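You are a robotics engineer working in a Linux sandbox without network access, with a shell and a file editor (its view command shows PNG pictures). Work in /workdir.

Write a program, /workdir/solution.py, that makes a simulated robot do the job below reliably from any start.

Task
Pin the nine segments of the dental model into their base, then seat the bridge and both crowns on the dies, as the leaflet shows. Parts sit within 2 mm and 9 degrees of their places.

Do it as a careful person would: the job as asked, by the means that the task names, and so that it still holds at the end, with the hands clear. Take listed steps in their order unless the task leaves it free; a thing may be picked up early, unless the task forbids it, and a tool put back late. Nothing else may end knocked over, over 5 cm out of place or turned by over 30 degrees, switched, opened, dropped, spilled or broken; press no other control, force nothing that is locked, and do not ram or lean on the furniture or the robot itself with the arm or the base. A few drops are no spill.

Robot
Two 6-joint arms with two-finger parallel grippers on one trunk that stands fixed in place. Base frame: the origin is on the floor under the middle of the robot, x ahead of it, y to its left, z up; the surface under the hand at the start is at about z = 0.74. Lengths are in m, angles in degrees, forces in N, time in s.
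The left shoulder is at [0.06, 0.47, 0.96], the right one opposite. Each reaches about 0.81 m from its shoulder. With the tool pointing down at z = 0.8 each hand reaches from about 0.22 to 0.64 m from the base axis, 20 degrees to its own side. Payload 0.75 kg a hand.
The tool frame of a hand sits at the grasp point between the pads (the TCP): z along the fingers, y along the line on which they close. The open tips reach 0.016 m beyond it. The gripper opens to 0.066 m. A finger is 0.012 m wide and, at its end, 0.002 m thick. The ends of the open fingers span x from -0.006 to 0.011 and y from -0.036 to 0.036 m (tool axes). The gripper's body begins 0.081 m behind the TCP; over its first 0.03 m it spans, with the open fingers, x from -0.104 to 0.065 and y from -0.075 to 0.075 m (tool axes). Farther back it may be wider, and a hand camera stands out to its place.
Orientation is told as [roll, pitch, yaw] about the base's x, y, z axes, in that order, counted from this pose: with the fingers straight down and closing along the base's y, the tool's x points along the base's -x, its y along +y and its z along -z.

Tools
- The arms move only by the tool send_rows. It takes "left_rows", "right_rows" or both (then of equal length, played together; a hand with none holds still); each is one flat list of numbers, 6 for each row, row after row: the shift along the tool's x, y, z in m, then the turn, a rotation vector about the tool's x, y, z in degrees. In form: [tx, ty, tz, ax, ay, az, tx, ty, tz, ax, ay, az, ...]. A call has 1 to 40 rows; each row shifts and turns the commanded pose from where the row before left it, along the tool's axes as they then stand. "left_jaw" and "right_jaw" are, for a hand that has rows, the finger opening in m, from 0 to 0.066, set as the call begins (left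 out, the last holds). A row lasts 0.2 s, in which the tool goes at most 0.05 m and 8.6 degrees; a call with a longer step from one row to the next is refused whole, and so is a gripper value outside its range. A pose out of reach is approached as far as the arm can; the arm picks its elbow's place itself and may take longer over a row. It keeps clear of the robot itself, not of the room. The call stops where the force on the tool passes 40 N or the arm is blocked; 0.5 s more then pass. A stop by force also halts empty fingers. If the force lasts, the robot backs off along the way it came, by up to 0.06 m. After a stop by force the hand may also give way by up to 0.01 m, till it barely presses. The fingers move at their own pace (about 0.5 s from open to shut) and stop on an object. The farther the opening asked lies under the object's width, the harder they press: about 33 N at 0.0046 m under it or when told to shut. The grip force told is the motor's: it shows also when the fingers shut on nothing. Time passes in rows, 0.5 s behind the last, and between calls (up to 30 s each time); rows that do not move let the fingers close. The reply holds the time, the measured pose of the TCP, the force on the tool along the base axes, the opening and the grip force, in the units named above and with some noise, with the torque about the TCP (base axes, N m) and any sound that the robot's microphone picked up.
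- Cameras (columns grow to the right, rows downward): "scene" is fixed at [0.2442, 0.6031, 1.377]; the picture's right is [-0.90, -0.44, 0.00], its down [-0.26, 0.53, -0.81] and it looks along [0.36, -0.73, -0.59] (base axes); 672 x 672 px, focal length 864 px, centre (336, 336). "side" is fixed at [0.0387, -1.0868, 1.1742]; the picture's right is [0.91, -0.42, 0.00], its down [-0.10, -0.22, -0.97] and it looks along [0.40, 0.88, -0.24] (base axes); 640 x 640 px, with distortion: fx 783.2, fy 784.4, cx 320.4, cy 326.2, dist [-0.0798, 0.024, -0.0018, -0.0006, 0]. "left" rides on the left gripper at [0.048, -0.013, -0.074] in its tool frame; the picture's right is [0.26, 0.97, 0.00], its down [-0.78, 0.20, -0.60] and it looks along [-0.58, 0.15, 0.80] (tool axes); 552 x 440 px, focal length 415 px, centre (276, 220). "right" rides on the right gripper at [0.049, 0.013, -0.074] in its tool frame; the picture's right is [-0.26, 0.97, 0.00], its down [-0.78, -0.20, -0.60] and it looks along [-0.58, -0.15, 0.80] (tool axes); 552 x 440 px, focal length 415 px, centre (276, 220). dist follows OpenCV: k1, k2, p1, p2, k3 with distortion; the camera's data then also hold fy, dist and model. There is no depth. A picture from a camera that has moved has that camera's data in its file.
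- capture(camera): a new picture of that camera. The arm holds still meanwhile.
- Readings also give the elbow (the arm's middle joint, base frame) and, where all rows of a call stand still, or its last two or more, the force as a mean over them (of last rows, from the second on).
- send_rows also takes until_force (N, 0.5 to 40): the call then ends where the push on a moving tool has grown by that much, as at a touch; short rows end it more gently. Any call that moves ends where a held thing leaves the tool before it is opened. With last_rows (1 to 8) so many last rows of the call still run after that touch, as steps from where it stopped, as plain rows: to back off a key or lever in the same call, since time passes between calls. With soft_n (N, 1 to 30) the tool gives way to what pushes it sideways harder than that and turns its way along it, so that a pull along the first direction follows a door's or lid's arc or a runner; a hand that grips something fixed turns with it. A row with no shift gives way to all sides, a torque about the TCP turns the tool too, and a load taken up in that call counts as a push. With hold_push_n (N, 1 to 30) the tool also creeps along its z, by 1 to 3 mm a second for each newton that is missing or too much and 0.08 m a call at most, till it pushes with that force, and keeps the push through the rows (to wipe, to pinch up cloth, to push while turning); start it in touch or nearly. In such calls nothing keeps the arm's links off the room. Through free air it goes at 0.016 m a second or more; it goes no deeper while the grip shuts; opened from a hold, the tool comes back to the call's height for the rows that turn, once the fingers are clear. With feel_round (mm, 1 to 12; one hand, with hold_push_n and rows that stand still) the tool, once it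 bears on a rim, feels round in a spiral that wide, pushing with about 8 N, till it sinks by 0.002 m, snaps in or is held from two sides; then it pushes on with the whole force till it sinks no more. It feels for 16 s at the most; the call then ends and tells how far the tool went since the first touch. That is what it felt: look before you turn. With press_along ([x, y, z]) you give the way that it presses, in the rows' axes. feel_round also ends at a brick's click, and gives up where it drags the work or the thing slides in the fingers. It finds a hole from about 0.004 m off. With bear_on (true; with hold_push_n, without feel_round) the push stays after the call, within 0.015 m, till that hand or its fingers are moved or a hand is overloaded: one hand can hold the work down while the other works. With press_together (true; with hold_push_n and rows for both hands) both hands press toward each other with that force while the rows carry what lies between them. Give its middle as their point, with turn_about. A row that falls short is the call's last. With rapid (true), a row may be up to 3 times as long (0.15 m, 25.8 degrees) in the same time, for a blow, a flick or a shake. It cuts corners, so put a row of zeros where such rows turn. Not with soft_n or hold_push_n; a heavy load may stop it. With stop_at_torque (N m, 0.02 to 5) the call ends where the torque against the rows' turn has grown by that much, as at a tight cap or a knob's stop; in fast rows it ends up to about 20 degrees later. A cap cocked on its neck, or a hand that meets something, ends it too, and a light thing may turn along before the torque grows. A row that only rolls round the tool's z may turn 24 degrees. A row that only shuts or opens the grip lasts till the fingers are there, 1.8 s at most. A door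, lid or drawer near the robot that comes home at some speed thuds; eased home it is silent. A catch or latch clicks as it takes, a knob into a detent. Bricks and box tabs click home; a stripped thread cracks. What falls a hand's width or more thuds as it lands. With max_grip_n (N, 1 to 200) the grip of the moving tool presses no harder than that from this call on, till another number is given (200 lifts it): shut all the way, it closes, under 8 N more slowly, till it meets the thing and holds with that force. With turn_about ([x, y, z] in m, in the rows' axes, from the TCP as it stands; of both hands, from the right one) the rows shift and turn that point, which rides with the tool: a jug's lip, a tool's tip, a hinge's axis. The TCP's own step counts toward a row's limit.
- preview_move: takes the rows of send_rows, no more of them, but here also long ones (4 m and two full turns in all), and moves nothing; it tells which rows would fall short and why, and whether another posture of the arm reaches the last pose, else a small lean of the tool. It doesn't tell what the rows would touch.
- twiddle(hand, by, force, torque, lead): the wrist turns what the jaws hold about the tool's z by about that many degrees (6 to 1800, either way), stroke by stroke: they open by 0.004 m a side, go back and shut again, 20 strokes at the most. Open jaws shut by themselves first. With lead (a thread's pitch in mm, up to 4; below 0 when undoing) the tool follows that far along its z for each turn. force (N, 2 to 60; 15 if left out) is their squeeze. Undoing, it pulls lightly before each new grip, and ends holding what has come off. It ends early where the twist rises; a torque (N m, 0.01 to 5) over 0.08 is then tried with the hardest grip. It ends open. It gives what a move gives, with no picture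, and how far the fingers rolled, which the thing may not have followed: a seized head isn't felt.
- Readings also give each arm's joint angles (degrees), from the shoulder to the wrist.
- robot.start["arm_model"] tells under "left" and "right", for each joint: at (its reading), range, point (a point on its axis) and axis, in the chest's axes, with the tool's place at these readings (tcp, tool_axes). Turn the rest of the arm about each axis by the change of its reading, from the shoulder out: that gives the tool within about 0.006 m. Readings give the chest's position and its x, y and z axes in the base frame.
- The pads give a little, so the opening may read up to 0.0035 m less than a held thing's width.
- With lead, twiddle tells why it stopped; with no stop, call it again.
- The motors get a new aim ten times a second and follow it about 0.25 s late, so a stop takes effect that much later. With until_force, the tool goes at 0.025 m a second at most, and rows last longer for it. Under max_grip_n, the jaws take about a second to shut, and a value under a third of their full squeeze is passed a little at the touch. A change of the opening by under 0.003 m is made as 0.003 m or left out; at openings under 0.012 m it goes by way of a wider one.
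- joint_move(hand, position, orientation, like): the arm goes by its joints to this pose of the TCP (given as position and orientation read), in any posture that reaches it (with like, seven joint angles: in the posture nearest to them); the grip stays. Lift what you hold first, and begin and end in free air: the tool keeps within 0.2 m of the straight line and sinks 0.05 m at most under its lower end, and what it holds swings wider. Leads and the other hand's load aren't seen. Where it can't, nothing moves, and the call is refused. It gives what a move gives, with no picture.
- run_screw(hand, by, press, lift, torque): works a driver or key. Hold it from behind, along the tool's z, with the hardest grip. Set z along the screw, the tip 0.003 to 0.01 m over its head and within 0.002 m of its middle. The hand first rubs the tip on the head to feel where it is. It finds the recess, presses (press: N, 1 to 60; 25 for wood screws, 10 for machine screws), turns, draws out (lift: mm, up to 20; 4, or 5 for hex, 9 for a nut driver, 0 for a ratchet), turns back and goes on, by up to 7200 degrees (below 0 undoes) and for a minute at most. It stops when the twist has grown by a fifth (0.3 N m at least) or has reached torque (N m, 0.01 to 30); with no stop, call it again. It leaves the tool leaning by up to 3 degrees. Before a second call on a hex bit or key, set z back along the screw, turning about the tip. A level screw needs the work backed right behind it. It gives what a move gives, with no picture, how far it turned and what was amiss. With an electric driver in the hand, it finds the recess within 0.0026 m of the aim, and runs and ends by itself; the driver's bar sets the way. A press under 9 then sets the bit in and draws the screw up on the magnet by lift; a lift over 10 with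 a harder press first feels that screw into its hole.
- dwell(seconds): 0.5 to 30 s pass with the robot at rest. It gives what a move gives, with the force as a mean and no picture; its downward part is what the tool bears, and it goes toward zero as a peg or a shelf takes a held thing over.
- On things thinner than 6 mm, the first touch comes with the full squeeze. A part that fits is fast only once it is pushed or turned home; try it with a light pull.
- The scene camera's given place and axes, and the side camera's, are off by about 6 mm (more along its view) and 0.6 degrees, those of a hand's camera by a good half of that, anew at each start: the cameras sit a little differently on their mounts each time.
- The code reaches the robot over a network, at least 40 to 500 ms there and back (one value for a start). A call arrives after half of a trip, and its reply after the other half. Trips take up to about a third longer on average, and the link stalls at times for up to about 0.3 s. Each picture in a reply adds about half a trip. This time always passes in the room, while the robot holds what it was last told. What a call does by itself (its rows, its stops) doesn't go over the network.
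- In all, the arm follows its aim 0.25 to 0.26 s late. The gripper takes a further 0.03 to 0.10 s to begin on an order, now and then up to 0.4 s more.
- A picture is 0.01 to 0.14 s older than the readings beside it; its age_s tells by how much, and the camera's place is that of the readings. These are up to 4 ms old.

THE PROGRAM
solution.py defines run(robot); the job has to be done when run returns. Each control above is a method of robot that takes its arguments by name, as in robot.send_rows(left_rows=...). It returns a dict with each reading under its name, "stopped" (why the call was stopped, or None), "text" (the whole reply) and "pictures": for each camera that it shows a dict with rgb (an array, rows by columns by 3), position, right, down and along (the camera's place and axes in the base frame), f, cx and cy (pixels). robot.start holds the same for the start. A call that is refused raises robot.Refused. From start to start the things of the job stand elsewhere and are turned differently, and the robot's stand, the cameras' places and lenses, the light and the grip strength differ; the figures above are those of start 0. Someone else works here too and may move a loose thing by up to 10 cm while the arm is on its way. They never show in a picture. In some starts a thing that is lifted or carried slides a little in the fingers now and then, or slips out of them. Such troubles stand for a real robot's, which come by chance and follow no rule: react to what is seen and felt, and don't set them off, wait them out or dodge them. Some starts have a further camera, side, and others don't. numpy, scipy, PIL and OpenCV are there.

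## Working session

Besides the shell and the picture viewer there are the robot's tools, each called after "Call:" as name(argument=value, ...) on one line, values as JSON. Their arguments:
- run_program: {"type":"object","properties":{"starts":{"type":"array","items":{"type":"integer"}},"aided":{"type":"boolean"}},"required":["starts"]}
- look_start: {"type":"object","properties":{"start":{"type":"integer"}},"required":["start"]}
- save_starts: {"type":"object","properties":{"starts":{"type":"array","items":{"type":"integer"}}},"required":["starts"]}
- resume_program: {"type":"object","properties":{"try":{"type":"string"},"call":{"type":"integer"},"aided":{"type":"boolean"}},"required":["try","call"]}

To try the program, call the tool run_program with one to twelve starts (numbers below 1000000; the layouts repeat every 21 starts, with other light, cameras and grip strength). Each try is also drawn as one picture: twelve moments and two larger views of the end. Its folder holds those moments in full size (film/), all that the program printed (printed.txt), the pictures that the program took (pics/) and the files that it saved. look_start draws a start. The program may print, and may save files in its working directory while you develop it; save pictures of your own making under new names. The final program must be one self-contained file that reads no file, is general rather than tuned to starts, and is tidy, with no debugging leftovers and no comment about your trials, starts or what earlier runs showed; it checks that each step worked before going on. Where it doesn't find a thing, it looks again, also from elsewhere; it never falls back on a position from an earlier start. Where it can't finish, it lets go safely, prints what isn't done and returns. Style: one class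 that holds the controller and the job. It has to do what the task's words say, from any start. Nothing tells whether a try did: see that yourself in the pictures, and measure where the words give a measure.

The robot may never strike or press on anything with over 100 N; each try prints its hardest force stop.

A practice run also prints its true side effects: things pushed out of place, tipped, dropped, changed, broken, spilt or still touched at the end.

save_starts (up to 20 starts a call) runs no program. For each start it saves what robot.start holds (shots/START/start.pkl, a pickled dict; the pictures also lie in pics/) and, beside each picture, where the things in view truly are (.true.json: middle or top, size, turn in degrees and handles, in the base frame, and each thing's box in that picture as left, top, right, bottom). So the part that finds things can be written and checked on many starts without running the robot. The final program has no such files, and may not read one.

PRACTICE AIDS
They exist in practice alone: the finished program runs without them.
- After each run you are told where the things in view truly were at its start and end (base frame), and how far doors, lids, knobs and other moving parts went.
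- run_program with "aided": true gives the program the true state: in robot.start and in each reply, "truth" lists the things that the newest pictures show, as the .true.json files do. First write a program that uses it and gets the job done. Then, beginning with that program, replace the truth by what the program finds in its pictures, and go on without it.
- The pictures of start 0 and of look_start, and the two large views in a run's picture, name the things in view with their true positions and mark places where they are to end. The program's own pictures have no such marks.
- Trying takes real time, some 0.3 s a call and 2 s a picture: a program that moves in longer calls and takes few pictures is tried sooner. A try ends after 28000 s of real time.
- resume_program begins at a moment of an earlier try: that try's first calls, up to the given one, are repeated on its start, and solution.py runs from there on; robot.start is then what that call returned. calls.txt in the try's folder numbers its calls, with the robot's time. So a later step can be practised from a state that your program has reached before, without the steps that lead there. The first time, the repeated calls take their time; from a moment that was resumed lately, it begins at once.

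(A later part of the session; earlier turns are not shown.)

```bash
cd /workdir; ls; wc -l job.py solution.py wrap.py; cat tmp/wrapper.py; cat wrap.py
```

```text
__pycache__
an1.py
an10.py
an11.py
an12.py
an13.py
an14.py
an15.py
an16.py
an17.py
an2.py
an3.py
an4.py
an5.py
an6.py
an7.py
an8.py
an9.py
core.py
cr.py
cr2.py
crop.py
d1.py
dev.py
dv.py
ed.py
edge.py
fitb.py
fitbase.py
fitbase2.py
fitc.py
fiterr.py
fitfinger.py
fitp.py
fitparts.py
fitring.py
fitt.py
job.py
kin.py
lg.sh
lib.py
model0.py
pics
plot.py
reach.py
reach2.py
rect.py
refit.py
rp.py
runs
seats.py
sheet.py
shots
sm.py
solution.py
start0
t.py
t1.py
t2.py
t3.py
t4.py
t5.py
t6.py
t7.py
tfind.py
tfing.py
tmp
top.py
tplan.py
v.py
vis0.py
wrap.py
 1667 job.py
   29 solution.py
   66 wrap.py
 1762 total
import sys; sys.path.insert(0,'/workdir')
from wrap import *
def run(robot): go(robot)
"""dev wrapper: logs, dumps of every observe, checkpoints"""
import traceback,shutil
from dv import *
class Proxy:
    def __init__(s,robot): s.r=robot; s.n=0; s.start=robot.start; s.Refused=robot.Refused; s.log=[]; s.seen={a:(np.array(b['centre'])*1e3,b['yaw']) for a,b in truth(robot.start.get('truth') or []).items()}; s.now=None
    def __getattr__(s,k):
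        def call(**kw):
            s.n+=1; r=getattr(s.r,k)(**kw); s.log.append((s.n,k,kw,{a:b for a,b in r.items() if a not in('pictures',)}))
            odd={a:b for a,b in r.items() if b and not(a in('text','t','pictures','truth') or a.startswith(('left','right','chest')))}
            for a,b in truth(r.get('truth') or []).items():
                c=np.array(b['centre'])*1e3; o=s.seen.get(a); s.seen[a]=c,b['yaw']
                if o is not None and a!=s.now and (np.linalg.norm(c-o[0])>3.5 or abs((b['yaw']-o[1]+180)%360-180)>5): print('  ## moved',s.n,a,o,'->',c,b['yaw'],b.get('tilt'))
            if odd: print('  !!',s.n,k,str(odd)[:200])
            return r
        return call
def state(j): return pickle.dumps({k:({a:b for a,b in v.items() if a not in('pictures','arm_model','truth')} if k=='reply' else v) for k,v in j.__dict__.items() if k!='robot'})
class Dev(DentalJob):
    quiet=False
    def capture(s,hand):
        p=super().capture(hand); p.n=s.robot.n; p.all_marks=[]; os.makedirs('obs',exist_ok=True)
        pickle.dump(dict(rgb=p.image.astype(np.uint8),f=p.focal,cx=p.centre[0]+.5,cy=p.centre[1]+.5),open('obs/p%03d.pkl'%p.n,'wb')); return p
    def shown(s,names,P):
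        tot=0
        for p in P:
            o=s.outline(p,names); tot+=o.weights.sum()
            if len(o.points) and getattr(s,'inside',0): p.all_marks.append((o,*find_edges(p,o.pixels,o.normals,o.tints,2))); np.save('obs/c%03d.npy'%p.n,np.median(o.pixels,0))
        r=super().shown(names,P); s.share=r,tot
        if not getattr(s,'inside',0): print('   shown',names[0].split()[0],'%.2f/%d'%s.share)
        return r
    def move(s,hand,tool,learn=False):
        super().move(hand,tool,learn); e=put(s.world(hand),NIB)-put(tool,NIB); print('    m%d'%s.robot.n,hand[0],e.round(1),'%.1f'%np.degrees(np.linalg.norm(gap(tool,s.world(hand))[3:])))
    def observe(s,name,*P,**kw):
        os.makedirs('obs',exist_ok=True); s.k=getattr(s,'k',0)+1; st=state(s); t=time.process_time()
        cam=P[0].camera; A=inverse(s.world(cam))@s.world(name); s.inside=1; r=super().observe(name,*P,**kw); s.inside=0; e=gap(A,inverse(s.world(cam))@s.world(name))
        pickle.dump((st,name,[(p.n,p.hand) for p in P],kw),open('obs/%03d.pkl'%s.k,'wb'))
        for p in P:
            p.all_marks=p.all_marks[-2:]; cv2.imwrite('obs/d%03d.jpg'%p.n,draw(p),[1,85])
        print('  o%d c%s %s %s%.2f/%d'%(s.k,'+'.join(str(p.n)+p.hand[0] for p in P),name.split()[0],'' if r else 'FAIL ',*s.share),e[:3].round(1),np.degrees(e[3:]).round(1),'%.1fs'%(time.process_time()-t),file=s.out,flush=True)
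        return r
    def checkpoint(s,tag):
        open('ck_%s.pkl'%tag,'wb').write(state(s)); print('==',tag,'call',s.robot.n,'t',s.reply['t'])
    def fit(s,name,*a,**kw):
        s.checkpoint(name.split()[0]); s.robot.now=name; return super().fit(name,*a,**kw)
    def turn_support(s,name): print('  ## turning',name,s.robot.n); super().turn_support(name)
    def press(s,name): print('  ## pressing',name,s.robot.n); super().press(name)
    def command_joints(s,hand,joints):
        super().command_joints(hand,joints)
        if 'leaflet' in s.robot.seen:
            c,yaw=s.robot.seen['leaflet']; P=put(inverse(at(c[0],c[1],740,yaw)),cloud(whole_hand(s.world(hand),s.opening(hand)),5))
            d=np.maximum((P[:,2]*193-(P[:,1]+96.5)*265)/328,np.abs(P[:,0])-210).min()
            if d<min(12,getattr(s,'least',99)-2): s.least=d; print('  ## leaflet %.0f at'%d,s.robot.n,hand)
    @property
    def out(s): return sys.stdout
def go(robot,cls=Dev,resume=None,main=None):
    R=Proxy(robot); shutil.copy('/workdir/job.py','job_used.py')
    if resume:
        j=cls.__new__(cls); j.__dict__.update(pickle.load(open(resume[0],'rb'))); j.robot=R; R.n=resume[1]
    else: j=cls(R)
    real=sys.stdout; sys.stdout=open('full.txt','w',1)
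    try: (main or cls.run)(j)
    except Exception: traceback.print_exc(file=sys.stdout)
    sys.stdout=real; pickle.dump(R.log,open('calls.pkl','wb')); open('ck_end.pkl','wb').write(state(j))
    print(open('full.txt').readlines()[-1][-120:].strip(),'cpu %.0f'%time.process_time())
def load(run,k):
    st,name,P,kw=pickle.load(open(glob.glob(f'/workdir/runs/{run}/obs/{k:03d}.pkl')[0],'rb')); j=DentalJob.__new__(DentalJob); j.__dict__.update(pickle.loads(st))
    return j,name,[picture(pickle.load(open(glob.glob(f'/workdir/runs/{run}/obs/p{n:03d}.pkl')[0],'rb')),h) for n,h in P]
```

```bash
cd /workdir; sed -n 1,520p job.py
```

```text
"""Pins the nine segments of a dental model into their base, then seats the bridge and the crowns.

Lengths are in mm and poses are 4 x 4 matrices. One Kalman filter holds the poses of all things together with
the errors of the arms; it is fed by fitting the outlines of solid models to the hand cameras' pictures. While
one hand sets a part, the other watches it from the side.
"""
from functools import lru_cache
from itertools import product
from types import SimpleNamespace

import cv2
import numpy as np
from scipy.spatial import ConvexHull
from scipy.spatial.transform import Rotation

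# ---------------------------------------------------------------------------------------------------- geometry

UP = np.array([0., 0., 1.])
DOWN = np.diag([-1., 1., -1.])


def pose(rotation=np.eye(3), place=(0, 0, 0)):
    matrix = np.eye(4)
    matrix[:3, :3], matrix[:3, 3] = rotation, place
    return matrix


def rotation_of(vector):
    return cv2.Rodrigues(np.asarray(vector, float))[0]


def vector_of(rotation):
    return Rotation.from_matrix(rotation).as_rotvec()


def at(x, y, z, yaw=0.):
    """An upright pose, turned by yaw degrees."""
    return pose(rotation_of(UP * np.radians(yaw)), (x, y, z))


def raised(matrix, height):
    return at(0, 0, height) @ matrix


def inverse(matrix):
    return pose(matrix[:3, :3].T, -matrix[:3, :3].T @ matrix[:3, 3])


def put(matrix, points):
    return np.asarray(points) @ matrix[:3, :3].T + matrix[:3, 3]


def step(twist):
    """The pose that a shift and a rotation vector lead to."""
    return pose(rotation_of(twist[3:]), twist[:3])


def gap(start, end):
    """The shift and rotation vector from one pose to another, in the axes of the first."""
    between = inverse(start) @ end
    return np.r_[between[:3, 3], vector_of(between[:3, :3])]


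def adjoint(matrix):
    """Carries small twists out of a frame into its parent."""
    rotation = matrix[:3, :3]
    return np.block([[rotation, np.cross(matrix[:3, 3], rotation.T).T], [np.zeros((3, 3)), rotation]])


def aimed(azimuth, tilt):
    """Tool axes with the fingers leaning from straight down toward the azimuth."""
    return rotation_of([0, 0, np.radians(azimuth)]) @ rotation_of([0, -np.radians(tilt), 0]) @ DOWN


def unit(vectors):
    return vectors / (np.linalg.norm(vectors, axis=-1, keepdims=True) + 1e-12)


def spread(shift, turn):
    """A pose's covariance from its deviations in mm and degrees."""
    return np.diag(np.r_[np.broadcast_to(shift, 3), np.radians(np.broadcast_to(turn, 3))] ** 2)


# -------------------------------------------------------------------------------------------------------- arms

SIDE = {'left': 1, 'right': -1}
OTHER = {'left': 'right', 'right': 'left'}
UPPER_ARM, FOREARM, WRIST = np.hypot(60, 300), 300., 199.7
SAG, FRICTION = np.radians([[0, -1.35, -.4, 0, -.2, 0], [.25, .85, .35, .18, .2, .26]])
DECISIVE = np.radians([.35, .5, .6, .7, .7, .7])
JOINT_RANGE = np.radians([[-170, 170], [-100, 69.5], [4, 175], [-170, 170], [3, 124], [-170, 170]])


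def shoulder(hand):
    return np.array([60., 470. * SIDE[hand], 960.])


def bearing(hand, point):
    """The azimuth of a point, seen from a hand's shoulder."""
    return np.degrees(np.arctan2(*(point - shoulder(hand))[1::-1]))


def forward(hand, joints):
    """The tool's pose, the joints' twists and the elbow's place."""
    turning, bending = UP * -SIDE[hand], np.array([0., 1., 0.])
    links = ((0, 0, 0), (0, 0, 0), (60, 0, 300), (0, 0, 0), (0, 0, FOREARM), (0, 0, 0))
    rotation, place, axes, places = np.eye(3), shoulder(hand), [], []
    for link, axis, angle in zip(links, (turning, bending, bending, turning, bending, turning), joints):
        place = place + rotation @ link
        axes.append(rotation @ axis)
        places.append(place)
        rotation = rotation @ rotation_of(axis * angle)
    return pose(rotation, place + WRIST * rotation[:, 2]), np.c_[np.cross(places, axes), axes].T, places[2]


def reach_left(hand, tool):
    """How much farther the arm could stretch."""
    return UPPER_ARM + FOREARM - np.linalg.norm(put(tool, -WRIST * UP) - shoulder(hand))


def within_reach(hand, tool, spare):
    """The pose, drawn toward the shoulder till the arm has so much reach to spare."""
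    inward = unit((shoulder(hand) - put(tool, -WRIST * UP)) * [1, 1, 0])
    return at(*inward * max(0., spare - reach_left(hand, tool))) @ tool


def solve_arm(hand, tool):
    """The joint angles for a tool pose, elbow up; None out of reach."""
    wrist = put(tool, -WRIST * UP) - shoulder(hand)
    cosine = (wrist @ wrist - UPPER_ARM ** 2 - FOREARM ** 2) / (2 * UPPER_ARM * FOREARM)
    if abs(cosine) > 0.9995:
        return None
    bend, lean, waist = np.arccos(cosine), np.arctan2(60, 300), np.arctan2(wrist[1], wrist[0])
    upper = (np.arctan2(np.hypot(*wrist[:2]), wrist[2]) - lean
             - np.arctan2(FOREARM * np.sin(bend), UPPER_ARM + FOREARM * cosine))
    rest = (rotation_of(UP * waist) @ rotation_of([0, upper + bend + lean, 0])).T @ tool[:3, :3]
    sign = -SIDE[hand]
    joints = np.array([sign * waist, upper, bend + lean, sign * np.arctan2(rest[1, 2], rest[0, 2]),
                       np.arccos(np.clip(rest[2, 2], -1, 1)), sign * np.arctan2(rest[2, 1], -rest[2, 0])])
    return joints if np.all((joints > JOINT_RANGE[:, 0]) & (joints < JOINT_RANGE[:, 1])) else None


def trail_terms(hand, joints, ways):
    """How the joints' sags and frictions add up to their lag behind the command when they slide these ways."""
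    loads = np.ones(6)
    loads[1] = np.linalg.norm((put(forward(hand, joints)[0], -100 * UP) - shoulder(hand))[:2]) / 550
    return loads[:, None] * np.c_[np.eye(6), np.diag(ways)]


def tool_from(position, orientation):
    return pose(Rotation.from_euler('xyz', orientation, degrees=True).as_matrix() @ DOWN, np.array(position) * 1e3)


def read_joints(reply, hand):
    """The joint angles that agree best with all readings of an arm."""
    joints = np.radians(np.delete(reply[hand + '_joint angles'], 2))
    read = tool_from(reply[hand + '_position'], reply[hand + '_orientation'])
    tool, twists, elbow = forward(hand, joints)
    weights = np.r_[1, 1, 1, np.full(3, np.degrees(1))]
    rows = np.vstack([weights[:, None] * adjoint(inverse(tool)) @ twists, np.degrees(np.eye(6)),
                      (adjoint(at(*-elbow)) @ twists)[:3] * [1, 1, 0, 0, 0, 0]])
    misses = np.r_[weights * gap(tool, read), np.zeros(6), np.array(reply[hand + '_elbow']) * 1e3 - elbow]
    return joints + np.linalg.lstsq(rows, misses, rcond=None)[0]


# ------------------------------------------------------------------------------------------------ solid models

# What sets a colour off from the pale bench, as weights of red, green and blue and of a change either way (gloss).
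TINT = {'pale': (0, 0, 0, 0), 'dark': (-1 / 3, -1 / 3, -1 / 3, 0), 'tan': (.5, .5, -1, 0), 'red': (1, -.7, -.3, 0),
        'green': (-.7, .8, -.4, 0), 'blue': (-.6, -.5, .8, 0), 'purple': (.3, -1, .5, 0),
        'gold': (.4, .3, -1, .3), 'silver': (-.08, -.08, -.08, .6), 'white': (0, 0, 0, .35),
        'glazed': (-.12, -.12, -.12, .7)}


def box(xs, ys, zs):
    return np.array(list(product(xs, ys, zs)), float)


def rings(x, y, levels, oval=1., turn=0., corners=10):
    """Corners of a round body with the given (height, radius) levels."""
    angles = (np.arange(corners) + .5) * 2 * np.pi / corners
    points = [(r * np.cos(a), r * oval * np.sin(a), z) for z, r in levels for a in angles]
    return put(at(x, y, 0, -np.degrees(turn)), points)


def slab(half_outline, levels):
    """Corners of a plate that is symmetric about its x axis, with the given (height, inset) levels."""
    outline = np.vstack([half_outline, np.array(half_outline)[::-1] * [1, -1]])
    normals = unit(np.roll(outline, -1, 0) - outline)[:, ::-1] * [1, -1]
    before = np.roll(normals, 1, 0)
    outward = (normals + before) / (1 + (normals * before).sum(1))[:, None]
    return np.vstack([np.c_[outline - inset * outward, np.full(len(outline), z)] for z, inset in levels])


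def model(pieces, spacing=.6):
    """A body made of convex (corners, colour) pieces, with points along all their edges."""
    solids, samples, cones = [], [], []
    for index, (corners, colour) in enumerate(pieces):
        hull = ConvexHull(corners)
        centre = corners.mean(0)
        radius = np.linalg.norm(corners - centre, axis=1).max()
        solids.append(SimpleNamespace(planes=np.unique(hull.equations.round(5), axis=0), corners=corners,
                                      centre=centre, radius=radius, tint=TINT[colour]))
        cones += [np.r_[(face.sum(0) + centre) / 4, abs(np.linalg.det(face - centre))] for face in corners[hull.simplices]]
        for face, side in product(range(len(hull.simplices)), range(3)):
            normal, next_normal = hull.equations[[face, hull.neighbors[face, side]], :3]
            if face < hull.neighbors[face, side] and normal @ next_normal < .9999:
                start, end = corners[np.delete(hull.simplices[face], side)]
                count = int(np.linalg.norm(end - start) / (spacing * max(1., radius / 25))) + 1
                samples += [np.r_[start + (end - start) * (i + .5) / count, (end - start) / count,
                                  normal, next_normal, index] for i in range(count)]
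    points, runs, normals, next_normals, owners = np.split(np.array(samples), [3, 6, 9, 12], axis=1)
    middle = np.average(np.array(cones)[:, :3], 0, np.array(cones)[:, 3])
    return SimpleNamespace(solids=solids, points=points, runs=runs, normals=normals, next_normals=next_normals,
                           owners=owners[:, 0].astype(int), middle=middle)


def entry(planes, origins, rays):
    """How far along each ray a convex solid begins; infinite where the ray's line misses it."""
    rates = rays @ planes[:, :3].T + 1e-9
    crossings = -(origins @ planes[:, :3].T + planes[:, 3]) / rates
    near = np.where(rates < 0, crossings, -np.inf).max(-1)
    return np.where(near < np.where(rates > 0, crossings, np.inf).min(-1), near, np.inf)


def covers(shape, points):
    """Which points, in the model's axes, lie over or under its first piece."""
    return np.isfinite(entry(shape.solids[0].planes, points, UP))


def clearance(bodies, points):
    """The least distance (or a little less) from the points to the (pose, model) bodies."""
    return min((put(inverse(place), points) @ solid.planes[:, :3].T + solid.planes[:, 3]).max(1).min()
               for place, shape in bodies for solid in shape.solids)


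# A segment's x runs along the arch, its y toward the tongue, and z = 0 is its sole. Its gum is a profile swept
# through (x, y, turn) stations; teeth are (x, y, half length, half width, height, turn); a die has
# (x, y, stump radius, collar radius); the first pin is the thick one.
TOOTH = ((0, .88), (.32, 1.01), (.62, 1.), (.96, .74), (1., .58))
SHOULDER, STUMP_TOP = 15., 20.
CROSS_PINS = ((0, -3.56), (0, 3.56))
SEGMENTS = {
    'front teeth segment': dict(
        seat=(-23.14, -2.76, -75.61), stand='left stand', slot=(-16.27, 2.81), pins=((-12.28, 3.62), (13.25, 2.42)),
        stations=((-14.9, 6.7, 1.04), (-10.67, 1.08, .68), (-5.56, -2.04, .34), (0, -3.05, 0), (5.44, -2.12, -.3),
                  (10.88, .38, -.62), (16.4, 4.78, -.75)),
        teeth=((-13.15, 4.42, 3.25, 2.63, 7.7, .95), (-7.73, -.61, 4.25, 2.73, 8.4, .55),
               (.35, -2.68, 4.38, 2.7, 8.4, -.03), (7.57, -.97, 3.31, 2.63, 7.7, -.41),
               (13.59, 2.68, 3.88, 3.47, 8.35, -.67))),
    'canine segment': dict(
        seat=(-17.12, 15.62, -142.87), stand='left stand', slot=(30.16, 0), pins=CROSS_PINS,
        stations=((-3.5, 0, .09), (3.5, 0, -.11)), teeth=((0, 0, 3.9, 3.73, 8.4, 0),)),
    'purple die': dict(
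        seat=(-10.8, -19.38, -27.36), stand='right stand', slot=(-35.9, 0), pins=CROSS_PINS,
        stations=((-3.63, 0, .08), (3.63, 0, -.07)), die=(0, .14, 1.97, 3.53)),
    'premolar segment': dict(
        seat=(-7.09, 20.92, -156.76), stand='right stand', slot=(-71.38, 0), pins=((-3.51, -.1), (3.45, -.13)),
        stations=((-7.4, 0, .11), (0, -.45, 0), (7.4, 0, -.13)),
        teeth=((-3.95, -.05, 3.88, 4.62, 7.5, .03), (3.75, -.05, 3.92, 4.62, 7.6, -.05))),
    'bare ridge segment': dict(
        seat=(-3.8, -22.41, -19.94), stand='right stand', slot=(71.19, 0), pins=CROSS_PINS,
        stations=((-3.47, 0, .04), (3.47, 0, -.05))),
    'blue die': dict(
        seat=(5.49, 25.11, -168.21), stand='right stand', slot=(37.76, 0), pins=CROSS_PINS,
        stations=((-5.42, 0, .06), (5.42, 0, -.07)), die=(-.05, .14, 3.42, 5.1)),
    'red die': dict(
        seat=(5.21, -25.02, -12.48), stand='left stand', slot=(-64.4, 0), pins=CROSS_PINS,
        stations=((-5.41, 0, .06), (5.41, 0, -.06)), die=(-.05, .12, 3.42, 5.1)),
    'green die': dict(
        seat=(17.55, 26.8, -175.86), stand='left stand', slot=(64.41, 0), pins=CROSS_PINS,
        stations=((-6.28, 0, .06), (6.28, 0, -.06)), die=(.92, .08, 3.42, 5.1)),
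    'back molar segment': dict(
        seat=(18.69, -26.8, -3.93), stand='right stand', slot=(0, 0), pins=((-3.81, .03), (3.96, .03)),
        stations=((-7.8, 0, .08), (0, -.3, 0), (7.9, 0, -.08)), teeth=((-2.35, 0, 5.5, 5.45, 7.15, 0),)),
}
CROWN = ((0, 4.7), (2.8, 5.12), (5.3, 5.05), (7.4, 4.5), (8.15, 3.25))
BRIDGE = ((-8.5, 0, ((0, 3.35), (2.8, 3.62), (5.3, 3.6), (7.4, 3.1), (7.95, 2.1))),
          (-1., -.3, ((.3, 1.4), (2.2, 2.8), (4.6, 3.55), (6.8, 3.45), (7.5, 2.9))), (8.5, 0, CROWN))


def segment(name, seat, stand, slot, pins, stations, teeth=(), die=None):
    top = 14.9 if teeth else 12.55 if die else 14.
    across, heights = np.array([(-6.77, 0), (6.77, 0), (-6.77, 10.1), (6.77, 10.1), (-4.55, top), (4.55, top)]).T
    sections = [np.c_[x + across * np.sin(a), y + across * np.cos(a), heights] for x, y, a in stations]
    pieces = [(np.vstack(pair), 'tan') for pair in zip(sections, sections[1:])]
    pieces += [(rings(*pins[0], ((0, 1.22), (-7.4, 1.22), (-11, .35))), 'tan'),
               (rings(*pins[1], ((0, .82), (-5.3, .82), (-8.7, .3))), 'tan')]
    for x, y, length, width, height, turn in teeth:
        pieces.append((rings(x, y, [(top + z * height, r * length) for z, r in TOOTH], width / length, turn), 'tan'))
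    holds = [(x, y, top + .5) for x, y, *_ in teeth] or [(0, 0, 7.2)]
    if len(teeth) > 2:
        holds.append(np.mean([holds[0], holds[-1]], 0))
    if die:
        x, y, stump, collar = die
        pieces += [(rings(x, y, ((top, .9 * collar), (SHOULDER, collar)), corners=12), 'tan'),
                   (rings(x, y, ((SHOULDER, stump), (STUMP_TOP, .87 * stump)), corners=16), name.split()[0])]
        holds = [(x, y, SHOULDER + 1.4)]
    return SimpleNamespace(shape=model(pieces), support=stand, slot=at(*slot, 0), seat=at(*seat[:2], 0, seat[2]),
                           hand=stand.split()[0], holds=holds, depth=11., pins=pins, dies=(), give=np.ones(3),
                           feet=np.c_[pins, (-11, -8.7)], least_share=.5, free_side=-np.sign(seat[1]) * (len(teeth) < 3))


def stump(die):
    return np.array([*SEGMENTS[die]['die'][:2], SHOULDER])


def stump_place(die):
    return put(at(*SEGMENTS[die]['seat'][:2], 0, SEGMENTS[die]['seat'][2]), stump(die))


def mouth(x, y, radius):
    return rings(x, y, ((-.03, radius), (.2, radius)), corners=12), 'dark'


def crown(die, colour, slot):
    shape = model([(rings(0, 0, CROWN, corners=16), colour), mouth(0, 0, 3.7)])
    return SimpleNamespace(shape=shape, support='tile', hand='right',
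                           slot=at(slot, 0, 0), seat=at(*stump_place(die), SEGMENTS[die]['seat'][2]), dies=(die,),
                           holds=[(0, 0, 2.2)], depth=STUMP_TOP - SHOULDER, pins=(), feet=np.zeros((1, 3)),
                           free_side=-1, give=np.array([.08, .25, .08]), least_share=.35)


def bridge():
    dies = ('purple die', 'red die')
    small, big = map(stump_place, dies)
    yaw = np.degrees(np.arctan2(*(big - small)[1::-1]))
    shape = model([(rings(*piece, corners=16), 'silver') for piece in BRIDGE] + [mouth(-8.5, 0, 2.3), mouth(8.5, 0, 3.7)])
    return SimpleNamespace(shape=shape, support='tile',
                           hand='right', slot=at(0, 0, 0, 90), seat=at(*(small + big) / 2, yaw), dies=dies,
                           holds=[(x, 0, 2.2) for x in (-6, 8.5)], depth=STUMP_TOP - SHOULDER, pins=(),
                           feet=np.array([(x, y, 0) for x, y, _ in BRIDGE[::-2]]), free_side=0,
                           give=np.array([.2, .6, .8]), least_share=.35)


# The parts in the leaflet's order.
PARTS = {name: segment(name, **sizes) for name, sizes in SEGMENTS.items()}
PARTS.update({'silver bridge': bridge(), 'gold crown': crown('blue die', 'gold', -45),
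              'white crown': crown('green die', 'white', 45)})

BENCH = 740.
BLOCK = ((37.6, 32), (28.3, 40.5), (12.6, 40.3), (-24.4, 29.4), (-39.1, 13.8))
RIM = ((41.5, 34.3), (29.9, 44.5), (12.2, 44.3), (-26.7, 33.1), (-43.1, 15.5))
HOLES = [(rings(*put(part.seat, (*pin, 0))[:2], ((-.2, radius), (.03, radius)), corners=12), 'dark')
         for part in PARTS.values() for pin, radius in zip(part.pins, (1.42, 1.02))]
STAND = model([(slab(((90, 22.5), (88.5, 24), (-88.5, 24), (-90, 22.5)), ((0, .5), (-.8, 0), (-22, 0))), 'dark')])
TILE = model([(slab(((64.9, 23.2), (64.2, 23.9), (-64.2, 23.9), (-64.9, 23.2)),
                    ((0, 1.1), (-1, 0), (-4.7, 0), (-6, .6))), 'glazed')])
BASE = model([(slab(RIM, ((-13.7, 1.15), (-15, 0), (-19.7, .5))), 'blue'),
              (slab(BLOCK, ((0, 0), (-13.7, -.25))), 'pale')] + HOLES)
FOOT = model([(box((-47, 47), (-47, 47), (-43.7, -38)), 'dark'), (rings(0, 0, ((-38, 28), (-20, 28))), 'dark')])

# What carries the parts: its model, the height of its top, the hand that looks for it, how it may be turned, and
# the weights of red, green and blue by which it stands out.
BLUISH, DARK, ACROSS = (-.5, -.4, .9), TINT['dark'][:3], range(-150, -29, 6)
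SUPPORTS = {
    'base': SimpleNamespace(shape=BASE, top=BENCH + 43.7, hand='right', yaws=range(-12, 13, 6), hue=BLUISH),
    'left stand': SimpleNamespace(shape=STAND, top=BENCH + 22, hand='left', yaws=ACROSS, hue=BLUISH),
    'right stand': SimpleNamespace(shape=STAND, top=BENCH + 22, hand='right', yaws=ACROSS, hue=BLUISH),
    'tile': SimpleNamespace(shape=TILE, top=BENCH + 6, hand='right', yaws=ACROSS, hue=DARK),
}
SHAPES = {name: thing.shape for name, thing in {**SUPPORTS, **PARTS}.items()}

# The hand in tool axes; a finger's y counts from its pad. With the tool leaning, NIB is the fingers' lowest spot.
FINGER_ROOT = box((-15.2, 16.25), (3.85, 19.05), (-22,))
FINGERTIP = np.vstack([box((-1.25, 8.7), (0, 1.6), (16.55,)), FINGER_ROOT])
FINGER_BACK = np.vstack([FINGER_ROOT, box((-32, 32), (2, 42), (-81,))])
FINGERS = {sign: model([(piece * [1, sign, 1], 'dark') for piece in (FINGERTIP, FINGER_BACK)]) for sign in (1, -1)}
PALM = model([(piece, 'dark') for piece in (
    box((-107, -20), (-24, 24), (-135, -81)), box((-32, 32), (-75, 75), (-118, -81)),
    box((-35, 35), (-35, 35), (-240, -118)), box((30, 68), (-32, 32), (-100, -65)))], spacing=4)
NIB = np.array([8.7, 0., 16.55])
PAD_GIVE = 1.6


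def fingers(tool, opening):
    return [(tool @ at(0, sign * opening / 2, 0), shape) for sign, shape in FINGERS.items()]


def whole_hand(tool, opening):
    return fingers(tool, opening) + [(tool, PALM)]


def cloud(bodies, every=1):
    return np.vstack([put(place, shape.points[::every]) for place, shape in bodies])


def overlap(bodies, points, margin):
    """How far the (pose, model) bodies must rise to be clear of the points and of the bench."""
    rise = -np.inf
    for place, shape in bodies:
        local = put(inverse(place), points)
        for solid in shape.solids:
            rise = max(rise, BENCH + margin - put(place, solid.corners)[:, 2].min(),
                       -entry(solid.planes - [0, 0, 0, margin], local, place[2, :3]).min(initial=np.inf))
    return rise


def loosened(width):
    """The least opening that lets go of a width; the jaws reach narrower ones only by way of a wider one."""
    return max(width + 4, 12)


def release_height(tool, width, points):
    """How far over this pose the fingers can let go without touching the points."""
    near = points[np.linalg.norm(points - tool[:3, 3], axis=1) < 60]
    return max(0., *(overlap(fingers(tool, opening), near, .4) for opening in np.linspace(width, loosened(width), 3)))


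def pinch(points, tool):
    """Where the pads would meet a part: (middle along y, width, skew of the line between the two in degrees)."""
    x, y, z = put(inverse(tool), points).T
    back = 16.55 - z
    between = (back > 0) & (x > -1.25 - .362 * back) & (x < 8.7 + .196 * back)
    if between.sum() < 6:
        return 0., 0., 90.
    sides = []
    for sign in (1, -1):
        out = (sign * y - .1 * back)[between]
        weights = np.exp((out - out.max()) / .2)
        sides.append(np.r_[weights @ np.c_[x, z][between] / weights.sum(), sign * out.max()])
    width = sides[0][2] - sides[1][2]
    return (sides[0][2] + sides[1][2]) / 2, width, np.degrees(np.arctan2(np.hypot(*(sides[0] - sides[1])[:2]), width))


@lru_cache(maxsize=None)
def rests(name):
    """The poses in which a part can lie on a level surface, with its middle over the origin."""
    shape, found = SHAPES[name], []
    corners = np.vstack([solid.corners for solid in shape.solids]) - shape.middle
    for *normal, offset in sorted(ConvexHull(corners).equations, key=lambda face: -face[3]):
        up = -np.array(normal)
        rocked = unit(up + .09 * box(*[(-1, 0, 1)] * 3))
        if (corners @ rocked.T).min(0).max() < offset + 1e-6 and all(rest[2, :3] @ up < .955 for rest in found):
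            ahead = np.eye(3)[2 * int(abs(up[2]) < .9)]
            ahead = unit(ahead - (ahead @ up) * up)
            found.append(pose([ahead, np.cross(up, ahead), up], -offset * UP) @ at(*-shape.middle))
    return found


def settle(name, place):
    """How a part that is let go in a pose will lie: the number of its rest, its pose, and how sure that is."""
    middle = SHAPES[name].middle
    efforts = np.array([(np.arccos(np.clip(rest[2, :3] @ place[2, :3], -1, 1)) + .01) * put(rest, middle)[2]
                        for rest in rests(name)])
    number = efforts.argmin()
    turn = place[:3, :3] @ rests(name)[number][:3, :3].T
    yaw = np.degrees(np.arctan2(turn[1, 0] - turn[0, 1], turn[0, 0] + turn[1, 1]))
    return number, at(*put(place, middle)[:2], BENCH, yaw) @ rests(name)[number], 1 - efforts[number] / np.sort(efforts)[1]


def rest_of(name, place):
    """The number of the rest that a part is in; None for one that stands upright."""
    return None if place[2, 2] > .9 else settle(name, place)[0]


def holding_poses(name, rest):
    """Tool poses at a standing part's holds, or with the fingertips just over the surface that it lies on."""
    part = PARTS[name]
    if rest is None:
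        return [pose(aimed(azimuth, tilt), hold) @ at(*-NIB)
                for azimuth, tilt, hold in product(range(0, 360, 5), range(25, 61, 5), part.holds)]
    along = [(x, y, z) for x, y, _ in part.holds[-2:] for z in np.arange(3, part.shape.points[:, 2].max() + 1, 2.5)]
    spots = np.unique(put(rests(name)[rest], along)[:, :2].round(), axis=0)
    return [pose(aimed(azimuth, tilt), (*spot, 1.5 + 5 * abs(np.sin(np.radians(tilt))))) @ at(5, 0, 0) @ at(*-NIB)
            for azimuth, tilt, spot in product(range(0, 360, 15), (-39, -35, -20, 0, 20, 35, 42, 48), spots)]


@lru_cache(maxsize=None)
def grips(name, rest):
    """The firm grips on a part in a rest: their cost, the tool's pose in the part's axes, and the width held."""
    lying = np.eye(4) if rest is None else rests(name)[rest]
    points, found = put(lying, SHAPES[name].points), []
    for tool in holding_poses(name, rest):
        middle, width, skew = pinch(points, tool)
        if width < 2 or skew > 20:
            continue
        nib = put(tool, NIB)
        cost = (max(skew, pinch(points, raised(tool, -.7))[2]) / 8) ** 2
        # A part that gets narrower by turning or sliding in the fingers will do so.
        turned = [pinch(points, at(*nib, turn) @ at(*-nib) @ tool)[1] for turn in (-24, 24)]
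        cost += 4 * max(width - min(turned) - .35, 0)
        if rest is None:
            cost += np.hypot(*nib[:2]) / 10
        else:
            cost += 4 * np.ptp([pinch(points, tool @ at(x, 0, z))[1] for x, z in ((-1, -2), (1, -2), (0, 1.5))])
        if cost < 9:
            found.append(SimpleNamespace(cost=cost, tool=inverse(lying) @ tool @ at(0, middle, 0), width=width))
    return found


# ---------------------------------------------------------------------------------------------------- pictures

def camera_pose(shot):
    left, _, right = np.linalg.svd(np.array([shot['right'], shot['down'], shot['along']]).T)
    return pose(left @ right, np.array(shot['position']) * 1e3)


def project(picture, points):
    """Pixels of points in the camera's axes."""
    return points[..., :2] / np.maximum(points[..., 2:], 1.) * picture.focal + picture.centre


def rays_through(picture, pixels):
    return unit(np.c_[(pixels - picture.centre) / picture.focal, np.ones(len(pixels))])


def colours_at(image, pixels):
    pixels = pixels.astype(np.float32)
    return cv2.remap(image, pixels[..., 0], pixels[..., 1], cv2.INTER_LINEAR, borderMode=cv2.BORDER_REPLICATE)


def in_view(picture, pixels, border=4):
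    return np.all((pixels > border) & (pixels < picture.size - 1 - border), axis=-1)


def cast(bodies, origin, rays):
    """For each ray the first (body, piece) that it meets, (-1, -1) for none, and that piece's tint."""
    depths, hits, tints = np.full(len(rays), np.inf), np.full((len(rays), 2), -1), np.zeros((len(rays), 4))
    for number, (place, shape) in enumerate(bodies):
```

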